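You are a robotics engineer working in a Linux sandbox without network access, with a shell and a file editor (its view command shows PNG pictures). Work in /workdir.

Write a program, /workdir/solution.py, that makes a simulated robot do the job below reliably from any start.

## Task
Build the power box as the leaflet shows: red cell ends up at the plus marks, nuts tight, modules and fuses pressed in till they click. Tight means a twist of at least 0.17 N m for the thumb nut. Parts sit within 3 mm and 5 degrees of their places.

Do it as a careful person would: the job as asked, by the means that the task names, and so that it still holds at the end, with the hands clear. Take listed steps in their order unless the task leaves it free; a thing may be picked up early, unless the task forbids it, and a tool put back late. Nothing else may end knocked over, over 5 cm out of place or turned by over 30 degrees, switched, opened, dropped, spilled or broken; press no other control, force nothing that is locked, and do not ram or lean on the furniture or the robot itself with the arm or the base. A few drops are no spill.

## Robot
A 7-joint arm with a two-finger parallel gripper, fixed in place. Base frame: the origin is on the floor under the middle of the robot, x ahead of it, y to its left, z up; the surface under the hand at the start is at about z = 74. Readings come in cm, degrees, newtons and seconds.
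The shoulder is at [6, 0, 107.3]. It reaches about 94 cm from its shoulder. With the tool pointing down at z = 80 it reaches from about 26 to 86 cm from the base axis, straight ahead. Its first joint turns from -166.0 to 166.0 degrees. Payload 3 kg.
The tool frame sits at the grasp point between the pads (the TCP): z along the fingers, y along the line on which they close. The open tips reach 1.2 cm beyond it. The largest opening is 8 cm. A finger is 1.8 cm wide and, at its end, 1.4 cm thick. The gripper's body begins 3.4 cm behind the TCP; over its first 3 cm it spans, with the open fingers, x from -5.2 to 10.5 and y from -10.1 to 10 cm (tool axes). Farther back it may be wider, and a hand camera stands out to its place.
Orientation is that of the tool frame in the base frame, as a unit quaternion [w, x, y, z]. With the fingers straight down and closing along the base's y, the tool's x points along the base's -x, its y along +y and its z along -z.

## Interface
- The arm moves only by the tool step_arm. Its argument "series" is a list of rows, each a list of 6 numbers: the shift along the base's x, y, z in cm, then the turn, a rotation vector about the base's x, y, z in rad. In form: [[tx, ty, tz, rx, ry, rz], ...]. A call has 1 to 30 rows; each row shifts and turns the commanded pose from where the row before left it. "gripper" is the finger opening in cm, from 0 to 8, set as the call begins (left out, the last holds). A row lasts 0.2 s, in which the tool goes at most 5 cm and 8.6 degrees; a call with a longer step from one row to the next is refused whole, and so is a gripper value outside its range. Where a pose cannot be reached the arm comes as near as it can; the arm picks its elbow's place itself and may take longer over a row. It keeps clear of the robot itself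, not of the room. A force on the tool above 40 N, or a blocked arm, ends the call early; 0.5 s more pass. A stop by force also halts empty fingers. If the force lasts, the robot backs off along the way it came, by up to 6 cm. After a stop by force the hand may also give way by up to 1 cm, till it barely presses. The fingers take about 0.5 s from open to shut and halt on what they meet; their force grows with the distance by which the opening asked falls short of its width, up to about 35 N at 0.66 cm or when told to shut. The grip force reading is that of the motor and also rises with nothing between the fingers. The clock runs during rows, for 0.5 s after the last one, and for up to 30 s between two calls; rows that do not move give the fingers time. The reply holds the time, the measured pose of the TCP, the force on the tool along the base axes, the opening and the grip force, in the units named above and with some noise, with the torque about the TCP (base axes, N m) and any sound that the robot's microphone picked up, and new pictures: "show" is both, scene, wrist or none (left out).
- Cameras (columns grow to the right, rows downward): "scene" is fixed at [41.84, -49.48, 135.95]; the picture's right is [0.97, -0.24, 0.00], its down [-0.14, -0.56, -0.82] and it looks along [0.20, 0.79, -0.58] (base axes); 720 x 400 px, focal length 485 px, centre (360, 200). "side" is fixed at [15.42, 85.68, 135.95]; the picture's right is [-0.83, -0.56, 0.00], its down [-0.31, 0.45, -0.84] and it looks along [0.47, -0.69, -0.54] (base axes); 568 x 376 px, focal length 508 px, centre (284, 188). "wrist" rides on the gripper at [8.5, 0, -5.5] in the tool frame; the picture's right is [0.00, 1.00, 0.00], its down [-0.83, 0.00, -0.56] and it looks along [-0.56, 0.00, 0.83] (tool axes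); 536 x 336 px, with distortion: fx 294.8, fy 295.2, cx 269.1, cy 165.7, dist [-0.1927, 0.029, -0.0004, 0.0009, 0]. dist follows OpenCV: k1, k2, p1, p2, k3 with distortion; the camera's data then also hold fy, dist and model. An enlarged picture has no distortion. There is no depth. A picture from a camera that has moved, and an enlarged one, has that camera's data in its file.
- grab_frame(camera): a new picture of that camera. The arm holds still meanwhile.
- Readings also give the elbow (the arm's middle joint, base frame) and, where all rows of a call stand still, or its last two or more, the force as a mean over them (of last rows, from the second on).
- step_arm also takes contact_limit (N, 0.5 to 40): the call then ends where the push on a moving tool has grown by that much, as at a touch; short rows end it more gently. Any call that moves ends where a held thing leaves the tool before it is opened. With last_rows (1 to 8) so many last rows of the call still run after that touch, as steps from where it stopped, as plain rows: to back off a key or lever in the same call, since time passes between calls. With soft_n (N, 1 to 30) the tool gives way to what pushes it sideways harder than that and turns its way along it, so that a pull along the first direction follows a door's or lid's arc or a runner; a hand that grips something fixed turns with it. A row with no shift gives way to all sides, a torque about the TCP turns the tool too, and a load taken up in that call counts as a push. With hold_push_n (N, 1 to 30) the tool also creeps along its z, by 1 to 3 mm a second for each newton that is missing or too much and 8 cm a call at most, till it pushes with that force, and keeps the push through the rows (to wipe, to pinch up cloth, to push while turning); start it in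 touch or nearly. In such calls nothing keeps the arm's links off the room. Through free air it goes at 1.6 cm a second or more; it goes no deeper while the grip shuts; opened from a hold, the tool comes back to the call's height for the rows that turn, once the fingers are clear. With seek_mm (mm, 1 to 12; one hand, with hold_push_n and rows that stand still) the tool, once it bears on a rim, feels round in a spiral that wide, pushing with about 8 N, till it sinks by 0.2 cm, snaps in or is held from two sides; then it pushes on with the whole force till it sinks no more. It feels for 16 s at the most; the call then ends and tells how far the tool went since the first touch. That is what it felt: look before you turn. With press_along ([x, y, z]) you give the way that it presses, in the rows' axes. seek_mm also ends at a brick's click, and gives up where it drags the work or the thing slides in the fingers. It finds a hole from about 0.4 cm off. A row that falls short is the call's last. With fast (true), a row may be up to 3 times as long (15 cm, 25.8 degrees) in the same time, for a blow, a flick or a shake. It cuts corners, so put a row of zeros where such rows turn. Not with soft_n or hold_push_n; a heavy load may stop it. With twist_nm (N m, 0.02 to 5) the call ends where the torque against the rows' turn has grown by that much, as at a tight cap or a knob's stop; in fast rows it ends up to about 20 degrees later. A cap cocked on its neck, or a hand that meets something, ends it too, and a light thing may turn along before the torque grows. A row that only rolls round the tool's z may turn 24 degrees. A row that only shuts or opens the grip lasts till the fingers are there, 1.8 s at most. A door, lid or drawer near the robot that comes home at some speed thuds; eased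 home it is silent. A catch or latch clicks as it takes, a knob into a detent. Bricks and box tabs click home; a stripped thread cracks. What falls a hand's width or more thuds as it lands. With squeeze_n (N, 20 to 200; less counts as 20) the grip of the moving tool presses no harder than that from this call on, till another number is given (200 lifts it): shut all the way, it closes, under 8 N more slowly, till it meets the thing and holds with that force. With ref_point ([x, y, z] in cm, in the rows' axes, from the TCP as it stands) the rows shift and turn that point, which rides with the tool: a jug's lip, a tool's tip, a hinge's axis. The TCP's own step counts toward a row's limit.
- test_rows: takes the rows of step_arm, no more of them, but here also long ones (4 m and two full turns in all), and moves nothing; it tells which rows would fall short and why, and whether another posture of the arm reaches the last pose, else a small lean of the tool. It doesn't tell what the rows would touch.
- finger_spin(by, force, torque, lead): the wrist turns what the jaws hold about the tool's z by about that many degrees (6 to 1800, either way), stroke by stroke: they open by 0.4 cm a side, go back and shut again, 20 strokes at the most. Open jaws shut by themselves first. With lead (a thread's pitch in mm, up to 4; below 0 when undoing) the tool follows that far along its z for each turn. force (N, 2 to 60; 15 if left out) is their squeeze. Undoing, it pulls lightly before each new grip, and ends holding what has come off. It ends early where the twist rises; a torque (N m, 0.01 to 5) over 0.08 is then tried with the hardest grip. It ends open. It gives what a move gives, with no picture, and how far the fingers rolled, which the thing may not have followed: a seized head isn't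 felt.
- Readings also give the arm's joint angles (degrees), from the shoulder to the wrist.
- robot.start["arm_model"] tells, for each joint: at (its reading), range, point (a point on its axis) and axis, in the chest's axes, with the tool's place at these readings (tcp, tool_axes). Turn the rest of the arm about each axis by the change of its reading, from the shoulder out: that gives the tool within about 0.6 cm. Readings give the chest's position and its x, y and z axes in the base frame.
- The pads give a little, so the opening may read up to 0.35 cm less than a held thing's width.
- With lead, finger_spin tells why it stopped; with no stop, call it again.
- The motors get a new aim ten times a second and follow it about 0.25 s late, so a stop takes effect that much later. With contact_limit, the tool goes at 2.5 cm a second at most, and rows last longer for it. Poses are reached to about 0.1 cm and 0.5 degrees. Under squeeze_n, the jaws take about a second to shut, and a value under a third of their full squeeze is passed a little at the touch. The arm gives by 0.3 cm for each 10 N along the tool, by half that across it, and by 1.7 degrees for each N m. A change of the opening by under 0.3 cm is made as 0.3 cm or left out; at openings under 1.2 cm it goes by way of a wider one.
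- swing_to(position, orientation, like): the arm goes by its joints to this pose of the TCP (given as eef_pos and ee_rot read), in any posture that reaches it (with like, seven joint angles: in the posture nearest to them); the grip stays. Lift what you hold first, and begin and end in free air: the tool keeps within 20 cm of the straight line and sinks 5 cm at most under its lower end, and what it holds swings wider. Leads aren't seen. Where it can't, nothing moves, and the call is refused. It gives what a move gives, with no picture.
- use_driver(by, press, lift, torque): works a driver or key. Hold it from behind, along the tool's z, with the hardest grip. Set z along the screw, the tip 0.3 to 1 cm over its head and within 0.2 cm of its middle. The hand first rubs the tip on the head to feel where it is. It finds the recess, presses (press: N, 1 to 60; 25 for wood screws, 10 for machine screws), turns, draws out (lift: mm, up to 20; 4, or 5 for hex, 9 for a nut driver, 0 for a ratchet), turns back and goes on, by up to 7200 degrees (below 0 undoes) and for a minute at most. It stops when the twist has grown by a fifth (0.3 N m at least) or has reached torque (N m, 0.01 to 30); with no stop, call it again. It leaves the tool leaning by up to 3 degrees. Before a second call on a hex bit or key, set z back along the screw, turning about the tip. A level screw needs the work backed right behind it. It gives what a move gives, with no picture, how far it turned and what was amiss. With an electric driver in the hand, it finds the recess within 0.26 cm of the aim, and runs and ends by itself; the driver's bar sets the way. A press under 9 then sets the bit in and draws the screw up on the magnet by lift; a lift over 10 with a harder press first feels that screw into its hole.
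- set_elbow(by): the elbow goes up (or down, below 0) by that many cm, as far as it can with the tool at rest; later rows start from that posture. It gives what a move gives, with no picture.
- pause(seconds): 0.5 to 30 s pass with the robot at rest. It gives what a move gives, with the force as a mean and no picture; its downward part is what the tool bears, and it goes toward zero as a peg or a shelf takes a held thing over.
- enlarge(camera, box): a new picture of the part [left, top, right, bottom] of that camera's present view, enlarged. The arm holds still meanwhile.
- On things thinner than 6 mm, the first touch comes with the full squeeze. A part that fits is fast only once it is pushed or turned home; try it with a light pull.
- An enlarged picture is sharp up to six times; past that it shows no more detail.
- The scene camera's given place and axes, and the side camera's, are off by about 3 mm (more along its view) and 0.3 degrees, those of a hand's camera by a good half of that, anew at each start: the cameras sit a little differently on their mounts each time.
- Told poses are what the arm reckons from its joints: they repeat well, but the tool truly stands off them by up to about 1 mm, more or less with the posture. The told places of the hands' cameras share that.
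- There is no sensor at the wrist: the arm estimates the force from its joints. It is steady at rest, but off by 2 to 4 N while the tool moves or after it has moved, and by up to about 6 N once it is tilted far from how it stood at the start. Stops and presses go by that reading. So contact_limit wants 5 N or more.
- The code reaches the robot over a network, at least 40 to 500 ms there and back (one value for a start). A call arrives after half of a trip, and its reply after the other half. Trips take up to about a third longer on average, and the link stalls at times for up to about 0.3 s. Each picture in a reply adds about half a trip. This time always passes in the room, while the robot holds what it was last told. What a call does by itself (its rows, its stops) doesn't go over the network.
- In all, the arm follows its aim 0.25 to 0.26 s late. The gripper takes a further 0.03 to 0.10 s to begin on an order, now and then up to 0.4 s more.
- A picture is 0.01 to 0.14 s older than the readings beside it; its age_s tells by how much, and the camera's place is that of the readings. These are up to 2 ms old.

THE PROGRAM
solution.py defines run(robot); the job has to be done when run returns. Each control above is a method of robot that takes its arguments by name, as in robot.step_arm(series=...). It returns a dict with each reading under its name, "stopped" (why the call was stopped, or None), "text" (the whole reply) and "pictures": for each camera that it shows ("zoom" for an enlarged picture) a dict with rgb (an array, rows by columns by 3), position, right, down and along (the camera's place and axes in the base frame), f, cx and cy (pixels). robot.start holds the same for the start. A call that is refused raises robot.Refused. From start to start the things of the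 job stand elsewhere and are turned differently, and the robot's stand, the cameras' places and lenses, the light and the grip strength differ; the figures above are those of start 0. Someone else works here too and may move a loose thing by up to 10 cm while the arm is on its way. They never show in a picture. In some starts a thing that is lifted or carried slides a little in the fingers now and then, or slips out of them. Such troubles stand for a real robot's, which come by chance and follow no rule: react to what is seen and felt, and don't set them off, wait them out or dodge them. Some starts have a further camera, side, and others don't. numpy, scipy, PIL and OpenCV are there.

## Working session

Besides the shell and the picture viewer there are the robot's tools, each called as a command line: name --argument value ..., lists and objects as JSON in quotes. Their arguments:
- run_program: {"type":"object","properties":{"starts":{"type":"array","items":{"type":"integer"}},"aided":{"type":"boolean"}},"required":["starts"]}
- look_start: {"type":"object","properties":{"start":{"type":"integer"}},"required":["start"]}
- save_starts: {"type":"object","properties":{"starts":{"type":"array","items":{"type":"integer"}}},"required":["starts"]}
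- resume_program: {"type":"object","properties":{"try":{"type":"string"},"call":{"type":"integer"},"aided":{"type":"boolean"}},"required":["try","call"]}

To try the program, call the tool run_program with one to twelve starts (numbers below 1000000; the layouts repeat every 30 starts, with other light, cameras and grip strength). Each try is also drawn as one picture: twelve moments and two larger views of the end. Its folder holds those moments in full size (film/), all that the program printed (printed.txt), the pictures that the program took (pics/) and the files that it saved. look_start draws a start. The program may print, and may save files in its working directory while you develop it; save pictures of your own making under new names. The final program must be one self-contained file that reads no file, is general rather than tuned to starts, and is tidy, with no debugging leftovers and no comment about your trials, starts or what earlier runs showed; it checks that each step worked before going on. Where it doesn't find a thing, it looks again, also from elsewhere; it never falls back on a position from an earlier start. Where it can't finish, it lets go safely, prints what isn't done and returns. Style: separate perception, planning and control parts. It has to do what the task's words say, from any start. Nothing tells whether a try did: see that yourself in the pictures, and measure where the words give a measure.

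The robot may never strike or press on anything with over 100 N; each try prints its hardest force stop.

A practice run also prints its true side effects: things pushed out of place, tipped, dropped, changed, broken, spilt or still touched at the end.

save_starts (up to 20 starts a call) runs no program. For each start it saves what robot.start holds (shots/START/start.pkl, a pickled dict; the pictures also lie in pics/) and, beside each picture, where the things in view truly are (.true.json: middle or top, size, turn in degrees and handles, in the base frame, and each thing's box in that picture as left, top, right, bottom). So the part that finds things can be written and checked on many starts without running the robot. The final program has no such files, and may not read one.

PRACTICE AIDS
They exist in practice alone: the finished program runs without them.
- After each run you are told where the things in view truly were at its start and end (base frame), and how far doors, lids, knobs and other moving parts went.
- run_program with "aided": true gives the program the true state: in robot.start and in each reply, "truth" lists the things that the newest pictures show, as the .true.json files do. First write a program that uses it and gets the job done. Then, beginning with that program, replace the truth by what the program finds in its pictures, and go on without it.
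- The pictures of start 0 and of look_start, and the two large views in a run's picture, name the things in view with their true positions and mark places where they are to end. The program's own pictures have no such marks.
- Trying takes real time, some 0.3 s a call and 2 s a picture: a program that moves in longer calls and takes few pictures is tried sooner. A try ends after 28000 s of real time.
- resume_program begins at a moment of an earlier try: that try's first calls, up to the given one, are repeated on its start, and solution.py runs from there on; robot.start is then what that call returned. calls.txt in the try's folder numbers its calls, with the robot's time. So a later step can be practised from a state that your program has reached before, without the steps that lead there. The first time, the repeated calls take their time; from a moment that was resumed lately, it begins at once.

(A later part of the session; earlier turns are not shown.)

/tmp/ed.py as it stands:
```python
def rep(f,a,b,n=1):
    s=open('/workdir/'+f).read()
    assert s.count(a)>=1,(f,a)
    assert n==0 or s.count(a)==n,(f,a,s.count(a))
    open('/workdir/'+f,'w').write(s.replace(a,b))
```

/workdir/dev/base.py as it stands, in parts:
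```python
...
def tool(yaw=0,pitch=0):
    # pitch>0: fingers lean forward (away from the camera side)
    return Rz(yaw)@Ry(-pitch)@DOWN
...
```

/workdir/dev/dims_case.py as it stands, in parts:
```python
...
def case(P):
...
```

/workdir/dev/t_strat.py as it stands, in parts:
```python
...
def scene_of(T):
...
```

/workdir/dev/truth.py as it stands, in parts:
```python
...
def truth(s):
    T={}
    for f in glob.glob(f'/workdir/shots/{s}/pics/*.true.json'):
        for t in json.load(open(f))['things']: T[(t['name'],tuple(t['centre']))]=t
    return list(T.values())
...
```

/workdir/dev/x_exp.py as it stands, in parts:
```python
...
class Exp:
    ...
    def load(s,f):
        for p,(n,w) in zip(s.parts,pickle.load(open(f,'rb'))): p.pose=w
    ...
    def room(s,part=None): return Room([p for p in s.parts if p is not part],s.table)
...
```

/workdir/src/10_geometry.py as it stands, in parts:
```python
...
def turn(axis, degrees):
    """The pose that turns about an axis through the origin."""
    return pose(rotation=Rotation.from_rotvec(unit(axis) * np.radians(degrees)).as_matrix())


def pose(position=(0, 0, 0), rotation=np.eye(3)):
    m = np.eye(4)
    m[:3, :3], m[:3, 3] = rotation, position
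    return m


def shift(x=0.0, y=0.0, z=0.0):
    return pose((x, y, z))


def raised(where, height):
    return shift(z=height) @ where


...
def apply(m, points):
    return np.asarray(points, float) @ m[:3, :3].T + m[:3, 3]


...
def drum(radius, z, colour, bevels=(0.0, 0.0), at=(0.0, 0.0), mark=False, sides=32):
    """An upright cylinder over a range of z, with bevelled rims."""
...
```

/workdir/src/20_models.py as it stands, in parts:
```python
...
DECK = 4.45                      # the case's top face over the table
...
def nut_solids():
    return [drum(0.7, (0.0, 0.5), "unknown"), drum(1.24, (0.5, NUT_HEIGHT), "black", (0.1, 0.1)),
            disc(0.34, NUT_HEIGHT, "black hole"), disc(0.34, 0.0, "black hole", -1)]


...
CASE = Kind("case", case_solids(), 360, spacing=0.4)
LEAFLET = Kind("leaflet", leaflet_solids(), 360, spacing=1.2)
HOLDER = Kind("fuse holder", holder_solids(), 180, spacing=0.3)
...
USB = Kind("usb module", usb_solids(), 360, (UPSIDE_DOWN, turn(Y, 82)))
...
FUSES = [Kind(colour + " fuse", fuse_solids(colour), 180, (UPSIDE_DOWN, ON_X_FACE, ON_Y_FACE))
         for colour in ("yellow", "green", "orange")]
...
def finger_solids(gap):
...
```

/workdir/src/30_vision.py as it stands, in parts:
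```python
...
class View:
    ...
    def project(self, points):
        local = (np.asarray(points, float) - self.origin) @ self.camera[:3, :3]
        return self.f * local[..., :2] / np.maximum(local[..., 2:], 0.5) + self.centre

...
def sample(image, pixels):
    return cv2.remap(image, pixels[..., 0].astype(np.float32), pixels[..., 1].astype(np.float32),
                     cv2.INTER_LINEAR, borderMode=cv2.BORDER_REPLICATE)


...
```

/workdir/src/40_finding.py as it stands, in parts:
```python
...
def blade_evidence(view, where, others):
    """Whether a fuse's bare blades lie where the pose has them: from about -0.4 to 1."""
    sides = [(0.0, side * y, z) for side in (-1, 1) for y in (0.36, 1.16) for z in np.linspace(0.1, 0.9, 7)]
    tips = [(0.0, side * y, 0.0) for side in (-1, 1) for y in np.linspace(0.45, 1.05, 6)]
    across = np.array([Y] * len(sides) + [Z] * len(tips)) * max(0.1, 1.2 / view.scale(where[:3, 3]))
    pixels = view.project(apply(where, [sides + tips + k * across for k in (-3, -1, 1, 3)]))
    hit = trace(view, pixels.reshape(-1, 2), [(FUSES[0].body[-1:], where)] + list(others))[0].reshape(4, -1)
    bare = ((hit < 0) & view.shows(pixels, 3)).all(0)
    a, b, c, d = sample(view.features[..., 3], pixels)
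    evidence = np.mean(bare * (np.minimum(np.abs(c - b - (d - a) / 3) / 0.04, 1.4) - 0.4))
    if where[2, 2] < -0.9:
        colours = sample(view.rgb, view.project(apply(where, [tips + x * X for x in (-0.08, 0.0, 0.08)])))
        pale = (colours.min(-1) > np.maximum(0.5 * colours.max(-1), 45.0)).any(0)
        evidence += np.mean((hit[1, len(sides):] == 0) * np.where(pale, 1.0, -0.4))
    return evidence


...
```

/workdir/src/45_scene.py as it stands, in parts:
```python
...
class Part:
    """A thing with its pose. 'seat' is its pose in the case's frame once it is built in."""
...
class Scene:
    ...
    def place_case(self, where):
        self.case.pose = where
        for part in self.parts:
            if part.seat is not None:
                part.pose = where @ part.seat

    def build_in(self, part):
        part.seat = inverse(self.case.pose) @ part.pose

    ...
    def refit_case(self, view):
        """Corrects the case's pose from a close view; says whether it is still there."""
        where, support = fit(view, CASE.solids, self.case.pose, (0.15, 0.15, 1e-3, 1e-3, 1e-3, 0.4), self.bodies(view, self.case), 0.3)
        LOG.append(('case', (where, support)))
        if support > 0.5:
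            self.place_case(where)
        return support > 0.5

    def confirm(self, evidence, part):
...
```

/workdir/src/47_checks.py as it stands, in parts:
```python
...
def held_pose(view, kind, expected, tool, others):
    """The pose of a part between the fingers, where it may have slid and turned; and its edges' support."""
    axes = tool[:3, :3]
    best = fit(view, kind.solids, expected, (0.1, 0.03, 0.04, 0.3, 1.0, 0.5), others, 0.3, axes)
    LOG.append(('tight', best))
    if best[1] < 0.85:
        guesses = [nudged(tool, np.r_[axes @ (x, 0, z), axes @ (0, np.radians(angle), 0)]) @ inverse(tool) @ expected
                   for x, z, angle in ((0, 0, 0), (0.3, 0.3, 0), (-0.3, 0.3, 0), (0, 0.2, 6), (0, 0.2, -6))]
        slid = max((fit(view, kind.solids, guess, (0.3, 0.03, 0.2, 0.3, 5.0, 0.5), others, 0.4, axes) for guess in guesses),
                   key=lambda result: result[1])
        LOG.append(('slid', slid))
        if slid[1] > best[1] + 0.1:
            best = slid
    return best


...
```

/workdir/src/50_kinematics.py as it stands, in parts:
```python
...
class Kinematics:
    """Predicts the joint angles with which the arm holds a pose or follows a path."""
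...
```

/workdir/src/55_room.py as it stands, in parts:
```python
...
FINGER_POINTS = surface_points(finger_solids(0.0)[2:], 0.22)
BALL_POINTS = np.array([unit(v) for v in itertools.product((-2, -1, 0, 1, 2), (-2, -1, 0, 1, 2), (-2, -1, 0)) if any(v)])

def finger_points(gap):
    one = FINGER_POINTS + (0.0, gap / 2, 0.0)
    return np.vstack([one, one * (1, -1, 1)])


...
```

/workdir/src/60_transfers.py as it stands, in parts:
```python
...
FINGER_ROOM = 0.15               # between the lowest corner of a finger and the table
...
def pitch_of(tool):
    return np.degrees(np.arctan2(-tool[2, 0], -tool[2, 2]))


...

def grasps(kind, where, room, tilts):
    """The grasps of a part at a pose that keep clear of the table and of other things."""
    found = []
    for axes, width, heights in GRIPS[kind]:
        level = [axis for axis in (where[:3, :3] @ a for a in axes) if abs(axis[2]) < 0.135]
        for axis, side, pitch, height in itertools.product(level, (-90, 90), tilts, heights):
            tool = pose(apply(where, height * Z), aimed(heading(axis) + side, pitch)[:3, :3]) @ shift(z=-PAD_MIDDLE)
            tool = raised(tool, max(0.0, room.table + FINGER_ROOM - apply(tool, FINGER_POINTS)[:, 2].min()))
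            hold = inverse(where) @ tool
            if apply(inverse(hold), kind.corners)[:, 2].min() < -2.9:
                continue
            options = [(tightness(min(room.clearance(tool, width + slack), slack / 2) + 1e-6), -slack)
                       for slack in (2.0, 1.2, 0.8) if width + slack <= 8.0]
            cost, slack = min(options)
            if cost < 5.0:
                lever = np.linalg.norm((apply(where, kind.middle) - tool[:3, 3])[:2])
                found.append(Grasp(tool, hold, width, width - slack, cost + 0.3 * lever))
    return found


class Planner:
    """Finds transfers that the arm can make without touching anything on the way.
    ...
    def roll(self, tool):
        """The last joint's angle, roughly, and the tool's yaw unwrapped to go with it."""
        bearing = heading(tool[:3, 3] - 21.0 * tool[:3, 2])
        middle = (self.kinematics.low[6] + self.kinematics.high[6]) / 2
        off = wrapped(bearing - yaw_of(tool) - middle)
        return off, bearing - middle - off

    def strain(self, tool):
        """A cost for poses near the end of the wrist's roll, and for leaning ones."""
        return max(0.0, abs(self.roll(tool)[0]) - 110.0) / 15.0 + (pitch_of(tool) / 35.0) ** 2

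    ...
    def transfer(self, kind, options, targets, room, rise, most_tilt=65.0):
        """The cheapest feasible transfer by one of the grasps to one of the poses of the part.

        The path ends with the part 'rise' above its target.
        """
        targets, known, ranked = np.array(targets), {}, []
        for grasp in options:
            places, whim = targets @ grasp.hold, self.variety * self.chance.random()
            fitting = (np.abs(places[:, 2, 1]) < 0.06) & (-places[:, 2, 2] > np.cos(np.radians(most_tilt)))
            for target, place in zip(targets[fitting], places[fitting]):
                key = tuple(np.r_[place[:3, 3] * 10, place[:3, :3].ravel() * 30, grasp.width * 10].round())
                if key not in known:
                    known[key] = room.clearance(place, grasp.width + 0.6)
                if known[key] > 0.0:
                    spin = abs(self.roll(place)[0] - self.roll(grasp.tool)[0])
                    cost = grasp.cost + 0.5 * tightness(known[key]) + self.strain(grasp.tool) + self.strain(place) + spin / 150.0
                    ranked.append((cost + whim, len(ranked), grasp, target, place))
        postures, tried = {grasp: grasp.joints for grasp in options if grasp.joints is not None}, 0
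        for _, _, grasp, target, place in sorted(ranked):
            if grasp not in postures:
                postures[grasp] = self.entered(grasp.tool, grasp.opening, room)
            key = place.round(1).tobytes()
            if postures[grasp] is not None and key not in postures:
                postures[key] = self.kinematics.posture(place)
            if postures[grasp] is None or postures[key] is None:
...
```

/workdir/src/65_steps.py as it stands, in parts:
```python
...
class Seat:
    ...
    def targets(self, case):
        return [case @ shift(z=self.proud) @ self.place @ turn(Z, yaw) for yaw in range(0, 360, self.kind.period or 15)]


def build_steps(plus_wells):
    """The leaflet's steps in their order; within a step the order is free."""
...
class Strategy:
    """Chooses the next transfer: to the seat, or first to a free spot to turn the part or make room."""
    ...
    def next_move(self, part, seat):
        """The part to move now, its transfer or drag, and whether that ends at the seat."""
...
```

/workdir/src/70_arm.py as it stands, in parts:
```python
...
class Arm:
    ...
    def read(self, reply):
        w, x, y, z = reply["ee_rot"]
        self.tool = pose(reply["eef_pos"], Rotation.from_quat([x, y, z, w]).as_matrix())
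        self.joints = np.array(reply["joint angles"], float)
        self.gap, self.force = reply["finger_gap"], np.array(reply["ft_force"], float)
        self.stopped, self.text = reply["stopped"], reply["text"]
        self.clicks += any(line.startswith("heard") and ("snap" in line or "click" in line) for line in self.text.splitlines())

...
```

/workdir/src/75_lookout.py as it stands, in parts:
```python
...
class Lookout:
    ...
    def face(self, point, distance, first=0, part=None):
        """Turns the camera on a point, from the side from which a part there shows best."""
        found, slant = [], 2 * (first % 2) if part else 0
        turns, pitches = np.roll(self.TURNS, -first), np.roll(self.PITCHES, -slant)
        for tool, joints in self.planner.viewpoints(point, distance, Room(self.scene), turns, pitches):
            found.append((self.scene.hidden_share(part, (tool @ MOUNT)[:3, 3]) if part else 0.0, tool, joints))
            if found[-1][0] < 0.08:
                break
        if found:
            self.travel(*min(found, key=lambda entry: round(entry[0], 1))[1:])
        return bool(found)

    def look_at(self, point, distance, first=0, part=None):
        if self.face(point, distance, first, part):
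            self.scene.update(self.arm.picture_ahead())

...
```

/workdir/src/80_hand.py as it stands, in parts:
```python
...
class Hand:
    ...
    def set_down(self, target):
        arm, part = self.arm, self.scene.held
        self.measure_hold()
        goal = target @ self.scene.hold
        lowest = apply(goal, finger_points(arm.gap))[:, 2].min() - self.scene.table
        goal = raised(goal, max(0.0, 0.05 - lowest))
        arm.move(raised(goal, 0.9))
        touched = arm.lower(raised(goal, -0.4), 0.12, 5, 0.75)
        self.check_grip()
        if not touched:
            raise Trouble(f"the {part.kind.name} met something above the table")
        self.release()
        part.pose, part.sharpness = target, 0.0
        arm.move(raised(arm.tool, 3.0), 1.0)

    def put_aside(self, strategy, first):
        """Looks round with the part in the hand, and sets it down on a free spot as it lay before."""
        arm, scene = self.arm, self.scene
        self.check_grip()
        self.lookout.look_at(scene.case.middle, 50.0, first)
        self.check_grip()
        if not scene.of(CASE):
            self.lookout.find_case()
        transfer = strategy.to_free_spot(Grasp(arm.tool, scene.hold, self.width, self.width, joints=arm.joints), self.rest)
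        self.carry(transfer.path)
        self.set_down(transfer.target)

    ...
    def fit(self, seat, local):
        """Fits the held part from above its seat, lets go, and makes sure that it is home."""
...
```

View /workdir/view/a.png

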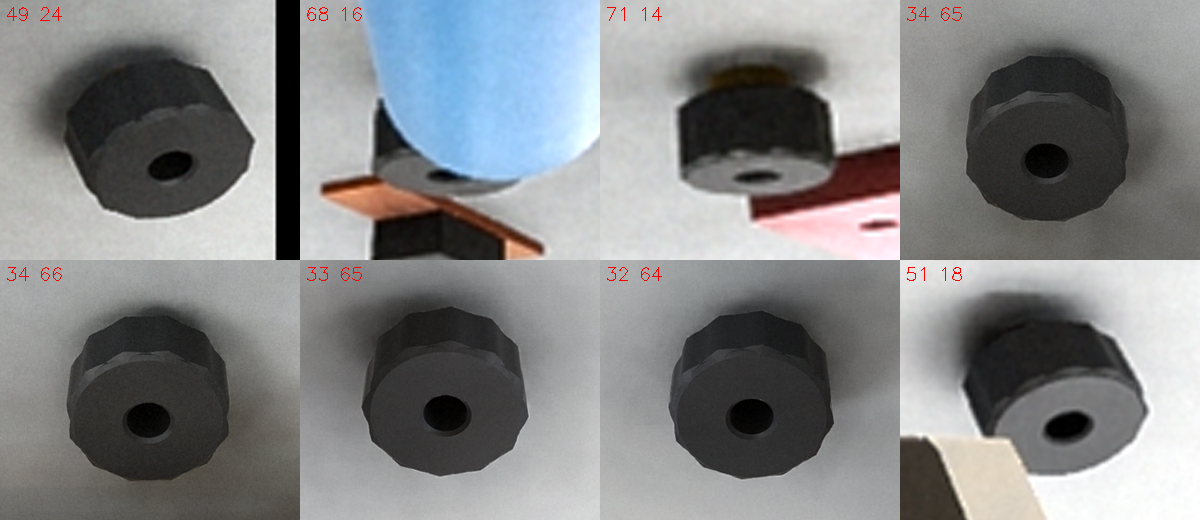

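```bash
cd /workdir; python3 - <<'EOF'
exec(open('/workdir/dev/ed.py').read())
rep('src/20_models.py','drum(0.7, (0.0, 0.5), "unknown")','drum(0.72, (0.0, 0.5), "dull yellow")')
rep('src/40_finding.py','''        colours = sample(view.rgb, view.project(apply(where, [tips + x * X for x in (-0.08, 0.0, 0.08)])))
        pale = (colours.min(-1) > np.maximum(0.5 * colours.max(-1), 45.0)).any(0)
        evidence += np.mean((hit[1, len(sides):] == 0) * np.where(pale, 1.0, -0.4))
''','''        colours = sample(view.rgb, view.project(apply(where, [tips + x * X for x in (-0.22, -0.08, 0.0, 0.08, 0.22)])))
        pale = colours.min(-1) > np.maximum(0.5 * colours.max(-1), 45.0)
        striped = pale[1:4].any(0) & ~pale[0] & ~pale[4]
        evidence += np.mean((hit[1, len(sides):] == 0) * np.where(striped, 1.0, -0.4))
''')
rep('src/75_lookout.py','''        found, slant = [], 2 * (first % 2) if part else 0
        turns, pitches = np.roll(self.TURNS, -first), np.roll(self.PITCHES, -slant)
''','''        standing = part and part.kind in FUSES and abs(part.pose[2, 2]) > 0.9
        slant = 2 if standing or part and first % 2 else 0
        found, turns, pitches = [], np.roll(self.TURNS, -first), np.roll(self.PITCHES, -slant)
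''')
rep('src/45_scene.py','''        if support > 0.5:
            self.place_case(where)
        return support > 0.5
''','''        if support > 0.35:
            self.place_case(where)
        return support > 0.25
''')
rep('src/47_checks.py','''    axes = tool[:3, :3]
    best = fit(view, kind.solids, expected, (0.1, 0.03, 0.04, 0.3, 1.0, 0.5)''','''    axes, spin = tool[:3, :3], 4.0 if kind is USB else 0.5
    best = fit(view, kind.solids, expected, (0.1, 0.03, 0.04, 0.3, 1.0, spin)''')
rep('src/47_checks.py','(0.3, 0.03, 0.2, 0.3, 5.0, 0.5)','(0.3, 0.03, 0.2, 0.3, 5.0, spin)')
rep('src/80_hand.py','''        self.lookout.look_at(scene.case.middle, 50.0, first)
''','''        scene.case.sharpness = 0.0
        self.lookout.look_at(scene.case.middle, 38.0, first)
''')
rep('src/60_transfers.py','''            for target, place in zip(targets[fitting], places[fitting]):
''','''            for target, place in zip(targets[fitting], places[fitting]):
                drop = table_lift(place, room.table)
                place = raised(place, drop)
''')
rep('src/60_transfers.py','if known[key] > 0.0:','if known[key] > 0.0 and drop < 1.0:')
rep('src/60_transfers.py','self.strain(place) + spin / 150.0','self.strain(place)\n                    cost += spin / 150.0 + 10.0 * drop')
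rep('src/60_transfers.py','''            tool = raised(tool, max(0.0, room.table + FINGER_ROOM - apply(tool, FINGER_POINTS)[:, 2].min()))
''','''            tool = raised(tool, table_lift(tool, room.table))
''')
rep('src/60_transfers.py','''def grasps(kind''','''def table_lift(tool, table):
    """How much higher the tool has to be for the fingers to clear the table."""
    return max(0.0, table + FINGER_ROOM - tool[2, 3] - (FINGER_CORNERS @ tool[2, :3]).min())


def grasps(kind''')
rep('src/55_room.py','''BALL_POINTS =''','''FINGER_CORNERS = np.vstack([solid.vertices for solid in finger_solids(0.0)])
BALL_POINTS =''')
rep('src/80_hand.py','''        lowest = apply(goal, finger_points(arm.gap))[:, 2].min() - self.scene.table
        goal = raised(goal, max(0.0, 0.05 - lowest))
''','''        goal = raised(goal, table_lift(goal, self.scene.table - 0.1))
''')
EOF
cat > dev/t_odd.py <<'EOF'
exec(open('/workdir/dev/t_strat.py').read().split("if __name__")[0])
rng=np.random.default_rng(int(sys.argv[1]) if len(sys.argv)>1 else 0)
st=pickle.load(open('/workdir/shots/0/start.pkl','rb')); P=Planner(Kinematics(st['arm_model'],np.array(st['chest position'])))
steps=build_steps([(-8.6,2.3),(-3.0,-2.3)])
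for si,seats in enumerate(steps):
  for s in seats[:1] if si!=4 else seats:
    for ri,rest in enumerate(s.kind.rests):
      for trial in range(2):
        sc=scene_of(truth(0)); sc.parts=[p for p in sc.parts if p.kind in (CASE,LEAFLET,HOLDER)]
        for prev in steps[:si]:
            for q in prev: p=Part(q.kind,sc.case.pose@q.place); sc.parts.append(p); sc.build_in(p)
        on_deck=trial==1
        xy=apply(sc.case.pose,(rng.uniform(5,9),rng.uniform(-2,1),0))[:2] if on_deck else (rng.uniform(48,70),rng.uniform(40,50))
        p=Part(s.kind,shift(*xy,74+DECK*on_deck)@turn(Z,rng.uniform(0,360))@rest); sc.parts.append(p); G=Strategy(P,sc); out=[]
        for n in range(7):
            try: q,tr,home=G.next_move(p,s)
            except Trouble as e: out.append('FAIL'); break
            if isinstance(tr,Drag): out.append('DRAG'); q.pose=shift(*tr.step)@q.pose; continue
            drop=table_lift(tr.target@tr.grasp.hold,74)
            out.append(('H' if home else 's')+f'[{pitch_of(tr.grasp.tool):.0f}>{pitch_of(tr.path[-1]):.0f} w{tr.grasp.width}'+(f' drop{drop:.1f}' if drop>.02 else '')+']'); q.pose=tr.target
            if home: break
        print(s.kind.name,ri,'deck' if on_deck else 'table',*out,flush=True)
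EOF
timeout 560 python3 dev/t_odd.py
```

```text
cell 0 table H[-0>-0 w3.2]
cell 0 deck H[-0>-0 w3.2]
cell 1 table FAIL
cell 1 deck FAIL
cell 2 table s[-12>-12 w3.2] s[30>-60 w3.2] H[-0>-0 w3.2]
cell 2 deck s[30>-60 w3.2] H[-0>-0 w3.2]
copper link 0 table H[-0>-0 w1.8]
copper link 0 deck H[-0>-0 w2.8]
copper link 1 table DRAG DRAG DRAG DRAG DRAG DRAG DRAG
copper link 1 deck FAIL
```

```bash
cd /workdir && ls && wc -l src/*.py && cat dev/build.sh
```

```text
dev
pics
runs
shots
solution.py
src
start0
view
   149 src/10_geometry.py
   220 src/20_models.py
   188 src/30_vision.py
    23 src/35_calibration.py
   193 src/40_finding.py
   219 src/45_scene.py
    40 src/47_checks.py
    86 src/50_kinematics.py
    74 src/55_room.py
   224 src/60_transfers.py
   158 src/65_steps.py
   101 src/70_arm.py
   110 src/75_lookout.py
   220 src/80_hand.py
    93 src/90_job.py
  2098 total
#!/bin/bash
# build.sh [extra files]: src/*.py (+ extras) -> solution.py
cd /workdir; cat src/*.py "$@" > solution.py; python3 -c "import ast;ast.parse(open('solution.py').read())"
```

```bash
cd /workdir && cat src/00* src/10_geometry.py src/20_models.py
```

```text
"""Builds the power box: cells, links, clamp plate, thumb nuts, modules, fuses.

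Lengths are in cm, angles in degrees, and poses are 4 x 4 matrices in the base frame.
The file has five parts: geometry, models, perception, planning and control, and the job.
"""
import itertools

import cv2
import numpy as np
from scipy.spatial import ConvexHull, cKDTree
from scipy.spatial.transform import Rotation


# ======================================================================================
# Geometry
# ======================================================================================

X, Y, Z = np.eye(3)
LOG = []


class Trouble(Exception):
    """A step did not work out; the text says what was seen or felt."""


def unit(v):
    return np.asarray(v, float) / np.linalg.norm(v)


def turn(axis, degrees):
    """The pose that turns about an axis through the origin."""
    return pose(rotation=Rotation.from_rotvec(unit(axis) * np.radians(degrees)).as_matrix())


def pose(position=(0, 0, 0), rotation=np.eye(3)):
    m = np.eye(4)
    m[:3, :3], m[:3, 3] = rotation, position
    return m


def shift(x=0.0, y=0.0, z=0.0):
    return pose((x, y, z))


def raised(where, height):
    return shift(z=height) @ where


def inverse(m):
    return pose(-m[:3, :3].T @ m[:3, 3], m[:3, :3].T)


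def apply(m, points):
    return np.asarray(points, float) @ m[:3, :3].T + m[:3, 3]


def nudged(m, step):
    """The pose shifted by step[:3] and turned about its own origin by the vector step[3:]."""
    return pose(m[:3, 3] + step[:3], Rotation.from_rotvec(step[3:]).as_matrix() @ m[:3, :3])


def difference(a, b):
    """The step for which nudged(a, step) is b."""
    return np.r_[b[:3, 3] - a[:3, 3], Rotation.from_matrix(b[:3, :3] @ a[:3, :3].T).as_rotvec()]


def apart(a, b):
    """Distance and angle between two poses."""
    step = difference(a, b)
    return np.linalg.norm(step[:3]), np.degrees(np.linalg.norm(step[3:]))


def between(a, b, length, angle):
    """Poses on the straight way from a to b (without a), at most a length and an angle apart."""
    far, wide = apart(a, b)
    count = int(max(1, np.ceil(far / length), np.ceil(wide / angle)))
    step = difference(a, b)
    return [nudged(a, step * (i + 1) / count) for i in range(count)]


def heading(v):
    return np.degrees(np.arctan2(v[1], v[0]))


def wrapped(degrees):
    return (degrees + 180.0) % 360.0 - 180.0


def angle_between(a, b):
    return np.degrees(np.arccos(np.clip(unit(a) @ unit(b), -1, 1)))


class Solid:
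    """A convex body of one colour. A mark is a flat print or the mouth of a hole."""

    def __init__(self, vertices, colour, mark=False):
        self.vertices, self.colour, self.mark = np.asarray(vertices, float), colour, mark
        self.planes = np.unique(ConvexHull(self.vertices).equations.round(7), axis=0)
        self.low, self.high = self.vertices.min(0), self.vertices.max(0)

    def entry(self, origin, rays):
        """How far along each ray the body begins; infinite where the ray misses it."""
        slope = rays @ self.planes[:, :3].T
        slope[np.abs(slope) < 1e-9] = 1e-9
        reach = -(self.planes[:, :3] @ origin + self.planes[:, 3]) / slope
        near = np.where(slope < 0, reach, -np.inf).max(1)
        far = np.where(slope > 0, reach, np.inf).min(1)
        return np.where((near <= far) & (near > 0), near, np.inf)

    def distance(self, points):
        """A lower bound of each point's distance from the body; negative inside."""
        return (points @ self.planes[:, :3].T + self.planes[:, 3]).max(1)


def block(x, y, z, colour, bevel=0.0, mark=False):
    """A box over three ranges, with bevelled edges."""
    middle = np.mean([x, y, z], axis=1)
    half = np.abs(np.diff([x, y, z], axis=1)).ravel() / 2
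    signs = np.array(list(itertools.product((-1, 1), repeat=3)))
    insets = bevel * (1 - np.eye(3)) if bevel else np.zeros((1, 3))
    return Solid(np.vstack([middle + signs * (half - inset) for inset in insets]), colour, mark)


def drum(radius, z, colour, bevels=(0.0, 0.0), at=(0.0, 0.0), mark=False, sides=32):
    """An upright cylinder over a range of z, with bevelled rims."""
    rings = [(radius, z[0] + bevels[0]), (radius, z[1] - bevels[1])]
    rings += [(radius - bevel, end) for bevel, end in zip(bevels, z) if bevel]
    a = np.arange(sides) * 2 * np.pi / sides
    return Solid(np.vstack([np.c_[at[0] + r * np.cos(a), at[1] + r * np.sin(a), np.full(sides, h)]
                            for r, h in rings]), colour, mark)


def film(level, layer=1):
    """The range of z of a mark on a face; a negative layer lies under the face."""
    return tuple(sorted((level + 0.002 * (layer - np.sign(layer)), level + 0.002 * layer)))


def disc(radius, level, colour, layer=1, at=(0.0, 0.0)):
    return drum(radius, film(level, layer), colour, at=at, mark=True, sides=32 if radius > 1 else 20)


def patch(at, size, level, colour, layer=1):
    x, y = [(c - s / 2, c + s / 2) for c, s in zip(at, size)]
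    return block(x, y, film(level, layer), colour, mark=True)


def span(size):
    return (-size / 2, size / 2)


# ======================================================================================
# Models of the parts and of the hand
# ======================================================================================

# Each colour's look beside a mid-grey table, and the family that it is sorted into.
COLOURS = {
    "table": ((105, 105, 105), "grey"), "grey": ((100, 100, 100), "grey"), "white": ((165, 165, 165), "grey"),
    "paper": ((165, 165, 165), None),
    "yellow": ((185, 145, 15), "yellow"), "dull yellow": ((120, 88, 12), "yellow"),
    "pale yellow": ((145, 130, 80), "yellow"), "well": ((70, 48, 12), None),
    "red": ((160, 35, 28), "red"), "red hole": ((70, 18, 14), None),
    "blue": ((45, 100, 150), "blue"), "navy": ((35, 70, 145), "blue"), "green": ((25, 115, 40), "green"),
    "orange": ((190, 85, 12), "orange"), "copper": ((125, 52, 15), "orange"),
    "black": ((42, 42, 42), "dark"), "black hole": ((14, 14, 14), "dark"), "unknown": (None, None),
}
COLOUR_NAMES = list(COLOURS)
FAMILIES = ["dark", "red", "orange", "yellow", "green", "blue", "grey", None]
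VIVID = 6                        # the families before this index stand out from the table

DECK = 4.45                      # the case's top face over the table
WELL_FLOOR = 1.5
POST_TOP = 11.55
POST_X = (-8.6, -3.0)
WELLS = [(x, y) for x in POST_X for y in (2.3, -2.3)]
MODULE_HOLES = {"usb module": (3.7, 3.0), "lamp module": (9.1, 3.0)}
FUSE_SLOTS = {"yellow fuse": (2.8, -3.5), "green fuse": (6.3, -3.5), "orange fuse": (9.8, -3.5)}
HOLDER_SLOTS = (-4.0, 0.0, 4.0)
HOLDER_TOP, HOLDER_FLOOR = 2.2, 0.4
CELL_LENGTH, LINK_HEIGHT, PLATE_HEIGHT, NUT_HEIGHT = 7.0, 1.3, 1.0, 1.7
MODULE_STEM, MODULE_HEIGHT, FUSE_HEIGHT = 3.0, 4.0, 3.4


def surface_points(solids, spacing):
    """Points spread over the faces and edges of solids, for clearance checks."""
    clouds = []
    for solid in solids:
        for a, b, c in solid.vertices[ConvexHull(solid.vertices).simplices]:
            n = int(np.ceil(2 * max(np.linalg.norm(b - a), np.linalg.norm(c - a)) / spacing))
            i, j = np.nonzero(np.add.outer(np.arange(n + 1), np.arange(n + 1)) <= n)
            clouds.append(a + np.outer(i / n, b - a) + np.outer(j / n, c - a))
    cloud = np.vstack(clouds)
    cloud = cloud[np.argsort(-np.linalg.norm(cloud - cloud.mean(0), axis=1))]
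    return cloud[np.unique(np.floor(cloud / spacing), axis=0, return_index=True)[1]]


def skin_of(solids, spacing):
    """Points over a thing's outside, their normals (as long as their areas are large) and their families."""
    corners = np.vstack([s.vertices for s in solids])
    low, size = corners.min(0), np.ptp(corners, axis=0)
    counts = np.maximum(np.round(size / spacing), 2).astype(int)
    points, normals, families = [], [], []
    for axis, side in itertools.product(range(3), (-1, 1)):
        flat = np.where(np.arange(3) == axis, 1, counts)
        origin = low + size / 2 + side * 1e4 * np.eye(3)[axis]
        rays = low + (np.indices(flat).reshape(3, -1).T + 0.5) * size / flat - origin
        entries = np.array([s.entry(origin, rays) for s in solids])
        for ray, entry, solid in zip(rays, entries.min(0), [solids[i] for i in entries.argmin(0)]):
            if np.isfinite(entry):
                points.append(origin + entry * ray)
                normal = solid.planes[np.argmax(solid.planes @ np.r_[points[-1], 1.0]), :3]
                normals.append(normal * abs(normal[axis]) * np.prod(size / flat) / size[axis])
                families.append(FAMILIES.index(COLOURS[solid.colour][1]))
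    return np.array(points, np.float32), np.array(normals, np.float32), np.array(families)


class Kind:
    """One sort of thing: its shape, the ways it can rest, and how many of them there are.

    'period' is the turn about its own z after which it looks the same; 0 for a round thing.
    """

    def __init__(self, name, solids, period, tilts=(), count=1, spacing=0.25):
        self.name, self.solids, self.period, self.count = name, solids, period, count
        self.body = [s for s in solids if not s.mark]
        self.corners = np.vstack([s.vertices for s in self.body])
        self.middle = (self.corners.min(0) + self.corners.max(0)) / 2
        self.radius = np.linalg.norm(self.corners - self.middle, axis=1).max()
        self.points = surface_points(self.body, spacing)
        self.skin, self.normals, self.families = skin_of(solids, 0.23 * self.radius ** 0.68)
        self.rests = [self.resting(tilt) for tilt in (np.eye(4),) + tuple(tilts)]

    def resting(self, tilt):
        """The tilted thing with its middle over the origin and its lowest point at z = 0."""
        x, y, _ = apply(tilt, self.middle)
        return shift(-x, -y, -apply(tilt, self.corners)[:, 2].min()) @ tilt


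def case_solids():
    solids = [block(span(25.0), span(14.0), (0.0, 1.2), "black"),
              block(span(24.6), span(13.6), (1.2, DECK - 0.002), "dull yellow"),
              patch((0, 0), (24.6, 13.6), DECK - 0.002, "yellow")]
    solids += [disc(1.667, DECK, "well", at=at) for at in WELLS]
    solids += [disc(1.45, DECK, "well", at=at) for at in MODULE_HOLES.values()]
    solids += [patch(at, (1.0, 3.0), DECK, "well") for at in FUSE_SLOTS.values()]
    return solids + [drum(0.33, (DECK, POST_TOP), "unknown", at=(x, 0), sides=12) for x in POST_X]


def cell_solids():
    top = CELL_LENGTH
    return [drum(1.605, (0.0, 5.64), "blue", (0.12, 0.0)), drum(1.605, (5.64, top - 0.14), "red"),
            drum(1.605, (top - 0.14, top), "blue", (0.0, 0.12)), disc(1.3, 0.0, "grey", -1),
            disc(1.48, top, "red"), disc(0.71, top, "grey", 2)]


def link_solids():
    return [block(span(1.82), span(6.6), (0.0, 0.25), "copper", 0.03),
            block(span(1.72), span(2.8), (0.25, LINK_HEIGHT), "black", 0.04),
            disc(0.38, LINK_HEIGHT, "black hole"), disc(0.38, 0.0, "red hole", -1)]


def plate_solids():
    holes = [disc(0.38, level, "red hole", layer, (x, 0))
             for x in (-2.8, 2.8) for level, layer in ((PLATE_HEIGHT, 1), (0.0, -1))]
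    return [block(span(9.6), span(3.6), (0.0, PLATE_HEIGHT), "red", 0.04)] + holes


def nut_solids():
    return [drum(0.72, (0.0, 0.5), "dull yellow"), drum(1.24, (0.5, NUT_HEIGHT), "black", (0.1, 0.1)),
            disc(0.34, NUT_HEIGHT, "black hole"), disc(0.34, 0.0, "black hole", -1)]


def module_solids(colour):
    return [drum(1.4, (0.0, MODULE_STEM), "black", (0.1, 0.0)),
            drum(1.803, (MODULE_STEM, MODULE_HEIGHT), colour, (0.0, 0.12))]


def usb_solids():
    sockets = [patch((0, y), (1.31, 0.55), MODULE_HEIGHT, "black hole") for y in (-0.5, 0.5)]
    tongues = [patch((0, y + 0.086), (1.12, 0.2), MODULE_HEIGHT, "white", 2) for y in (-0.5, 0.5)]
    return module_solids("navy") + sockets + tongues


def lamp_solids():
    rings = ((1.155, "white"), (0.955, "black"), (0.304, "white"))
    return module_solids("black") + [disc(r, MODULE_HEIGHT, c, i + 1) for i, (r, c) in enumerate(rings)]


def fuse_solids(colour):
    blades = [block(span(0.1), (side * 0.36, side * 1.16), (0.0, 1.2), "grey") for side in (-1, 1)]
    return blades + [block(span(0.9), span(2.9), (1.2, FUSE_HEIGHT), colour, 0.06)]


def holder_solids():
    slots = [patch((x, 0), (1.08, 3.09), HOLDER_TOP, "black hole") for x in HOLDER_SLOTS]
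    return [block(span(11.6), span(5.0), (0.0, HOLDER_TOP), "black", 0.04)] + slots


def leaflet_solids():
    """A board that leans back from its lower edge, which runs along x; it faces -y."""
    drawings = [("dull yellow", [(7.7, 1.2), (19.8, 1.2), (19.8, 7.9), (7.7, 7.9)]),
                ("dull yellow", [(-5.4, 3.8), (-4.2, 6.8), (0.3, 7.1), (5.8, 5.8), (5.8, 4.5), (4.0, 1.5)]),
                ("dull yellow", [(-18.2, 21.1), (-16.5, 24.8), (-8.5, 22.9), (-8.5, 21.8), (-10.2, 19.3)]),
                ("pale yellow", [(-20.1, 3.2), (-20.1, 4.8), (-15.0, 7.2), (-9.2, 5.6), (-9.2, 4.4), (-11.5, 0.9)]),
                ("pale yellow", [(7.1, 9.8), (7.1, 12.1), (11.6, 14.3), (16.5, 13.1), (16.5, 12.0), (15.3, 9.8)]),
                ("pale yellow", [(-3.8, 20.9), (-3.2, 22.5), (0.3, 23.1), (4.2, 22.2), (3.9, 20.7), (2.6, 19.3)])]

    def sheet(outline, z, colour, mark):
        return Solid(apply(turn(X, 60.4), [(x, y, level) for x, y in outline for level in z]), colour, mark)

    return ([sheet(list(itertools.product(span(42.0), (0.0, 30.1))), (-0.3, 0.0), "paper", False)]
            + [sheet(outline, film(0.0), colour, True) for colour, outline in drawings])


UPSIDE_DOWN, ON_X_FACE, ON_Y_FACE = turn(X, 180), turn(Y, 90), turn(X, 90)
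CASE = Kind("case", case_solids(), 360, spacing=0.4)
LEAFLET = Kind("leaflet", leaflet_solids(), 360, spacing=1.2)
HOLDER = Kind("fuse holder", holder_solids(), 180, spacing=0.3)
CELL = Kind("cell", cell_solids(), 0, (UPSIDE_DOWN, ON_X_FACE), 4)
LINK = Kind("copper link", link_solids(), 180, (UPSIDE_DOWN, ON_X_FACE), 2)
PLATE = Kind("clamp plate", plate_solids(), 180, (ON_Y_FACE,))
NUT = Kind("thumb nut", nut_solids(), 0, (UPSIDE_DOWN, ON_X_FACE), 2)
USB = Kind("usb module", usb_solids(), 360, (UPSIDE_DOWN, turn(Y, 82)))
LAMP = Kind("lamp module", lamp_solids(), 0, (UPSIDE_DOWN, turn(Y, 82)))
FUSES = [Kind(colour + " fuse", fuse_solids(colour), 180, (UPSIDE_DOWN, ON_X_FACE, ON_Y_FACE))
         for colour in ("yellow", "green", "orange")]
LARGE_KINDS = [CASE, LEAFLET]
KINDS = LARGE_KINDS + [HOLDER, PLATE, CELL, USB, LINK, LAMP, NUT] + FUSES

# The wrist camera's nominal pose in the tool frame.
MOUNT = pose((8.5, 0.0, -5.5), np.c_[Y, -unit((12.5, 0, 8.5)), unit((-8.5, 0, 12.5))])
TIP = 1.17                       # how far the finger tips reach beyond the TCP
PAD_MIDDLE = 0.3


def pad_solids(gap):
    """The finger ends as the wrist camera sees them."""
    solids = []
    for side in (-1, 1):
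        inner, back, outer = [side * (gap / 2 + t) for t in (0.0, 0.974, 1.464)]
        solids += [block(span(1.644), (inner, back), (-0.585, 1.003), "black"),
                   block((0.52, 0.822), (back, outer), (-0.585, 1.003), "white"),
                   Solid([(x, y + side * flare, z) for x in (-0.85, 0.95) for y in (back - 0.15 * side, outer + 0.1 * side)
                          for flare, z in ((0.0, -0.586), (1.3, -2.6))], "unknown")]
    return solids


def finger_solids(gap):
    solids = []
    for side in (-1, 1):
        inner, outer = side * gap / 2, side * (gap / 2 + 1.47)
        end = [(x * w, y, z) for x in (-1, 1) for y in (inner, outer) for w, z in ((0.66, TIP), (0.87, 0.95), (0.9, -0.6))]
        shank = [(x * w, inner + side * t, z) for x in (-1, 1)
                 for w, z, thickness in ((0.95, -0.6, (0.8, 1.6)), (1.05, -2.5, (1.2, 2.7)), (1.05, -3.4, (1.2, 2.7)))
                 for t in thickness]
        solids += [Solid(end, "black"), Solid(shank, "white")]
    return solids


def hand_solids():
    palm = [(x * w, y * 10.2, z) for x in (-1, 1) for y in (-1, 1) for w, z in ((1.6, -3.4), (2.3, -5.7), (3.1, -10.0), (3.1, -12.5))]
    camera = block(span(2.7), span(2.5), (-2.9, 0.05), "black")
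    bracket = [(x, y, z + t) for x, z in ((8.6, -7.4), (2.5, -9.6)) for y in (-0.8, 0.8) for t in (-0.6, 0.6)]
    return [Solid(palm, "white"), block((-5.25, -2.0), span(3.4), (-9.0, -4.65), "black"),
            Solid(apply(MOUNT, camera.vertices), "black"), Solid(bracket, "black"),
            drum(4.6, (-19.0, -11.0), "white", sides=12), block(span(7.0), (-10.0, 10.0), (-15.5, -11.0), "white")]


HAND = hand_solids()
cat: 'src/00*': No such file or directory
```

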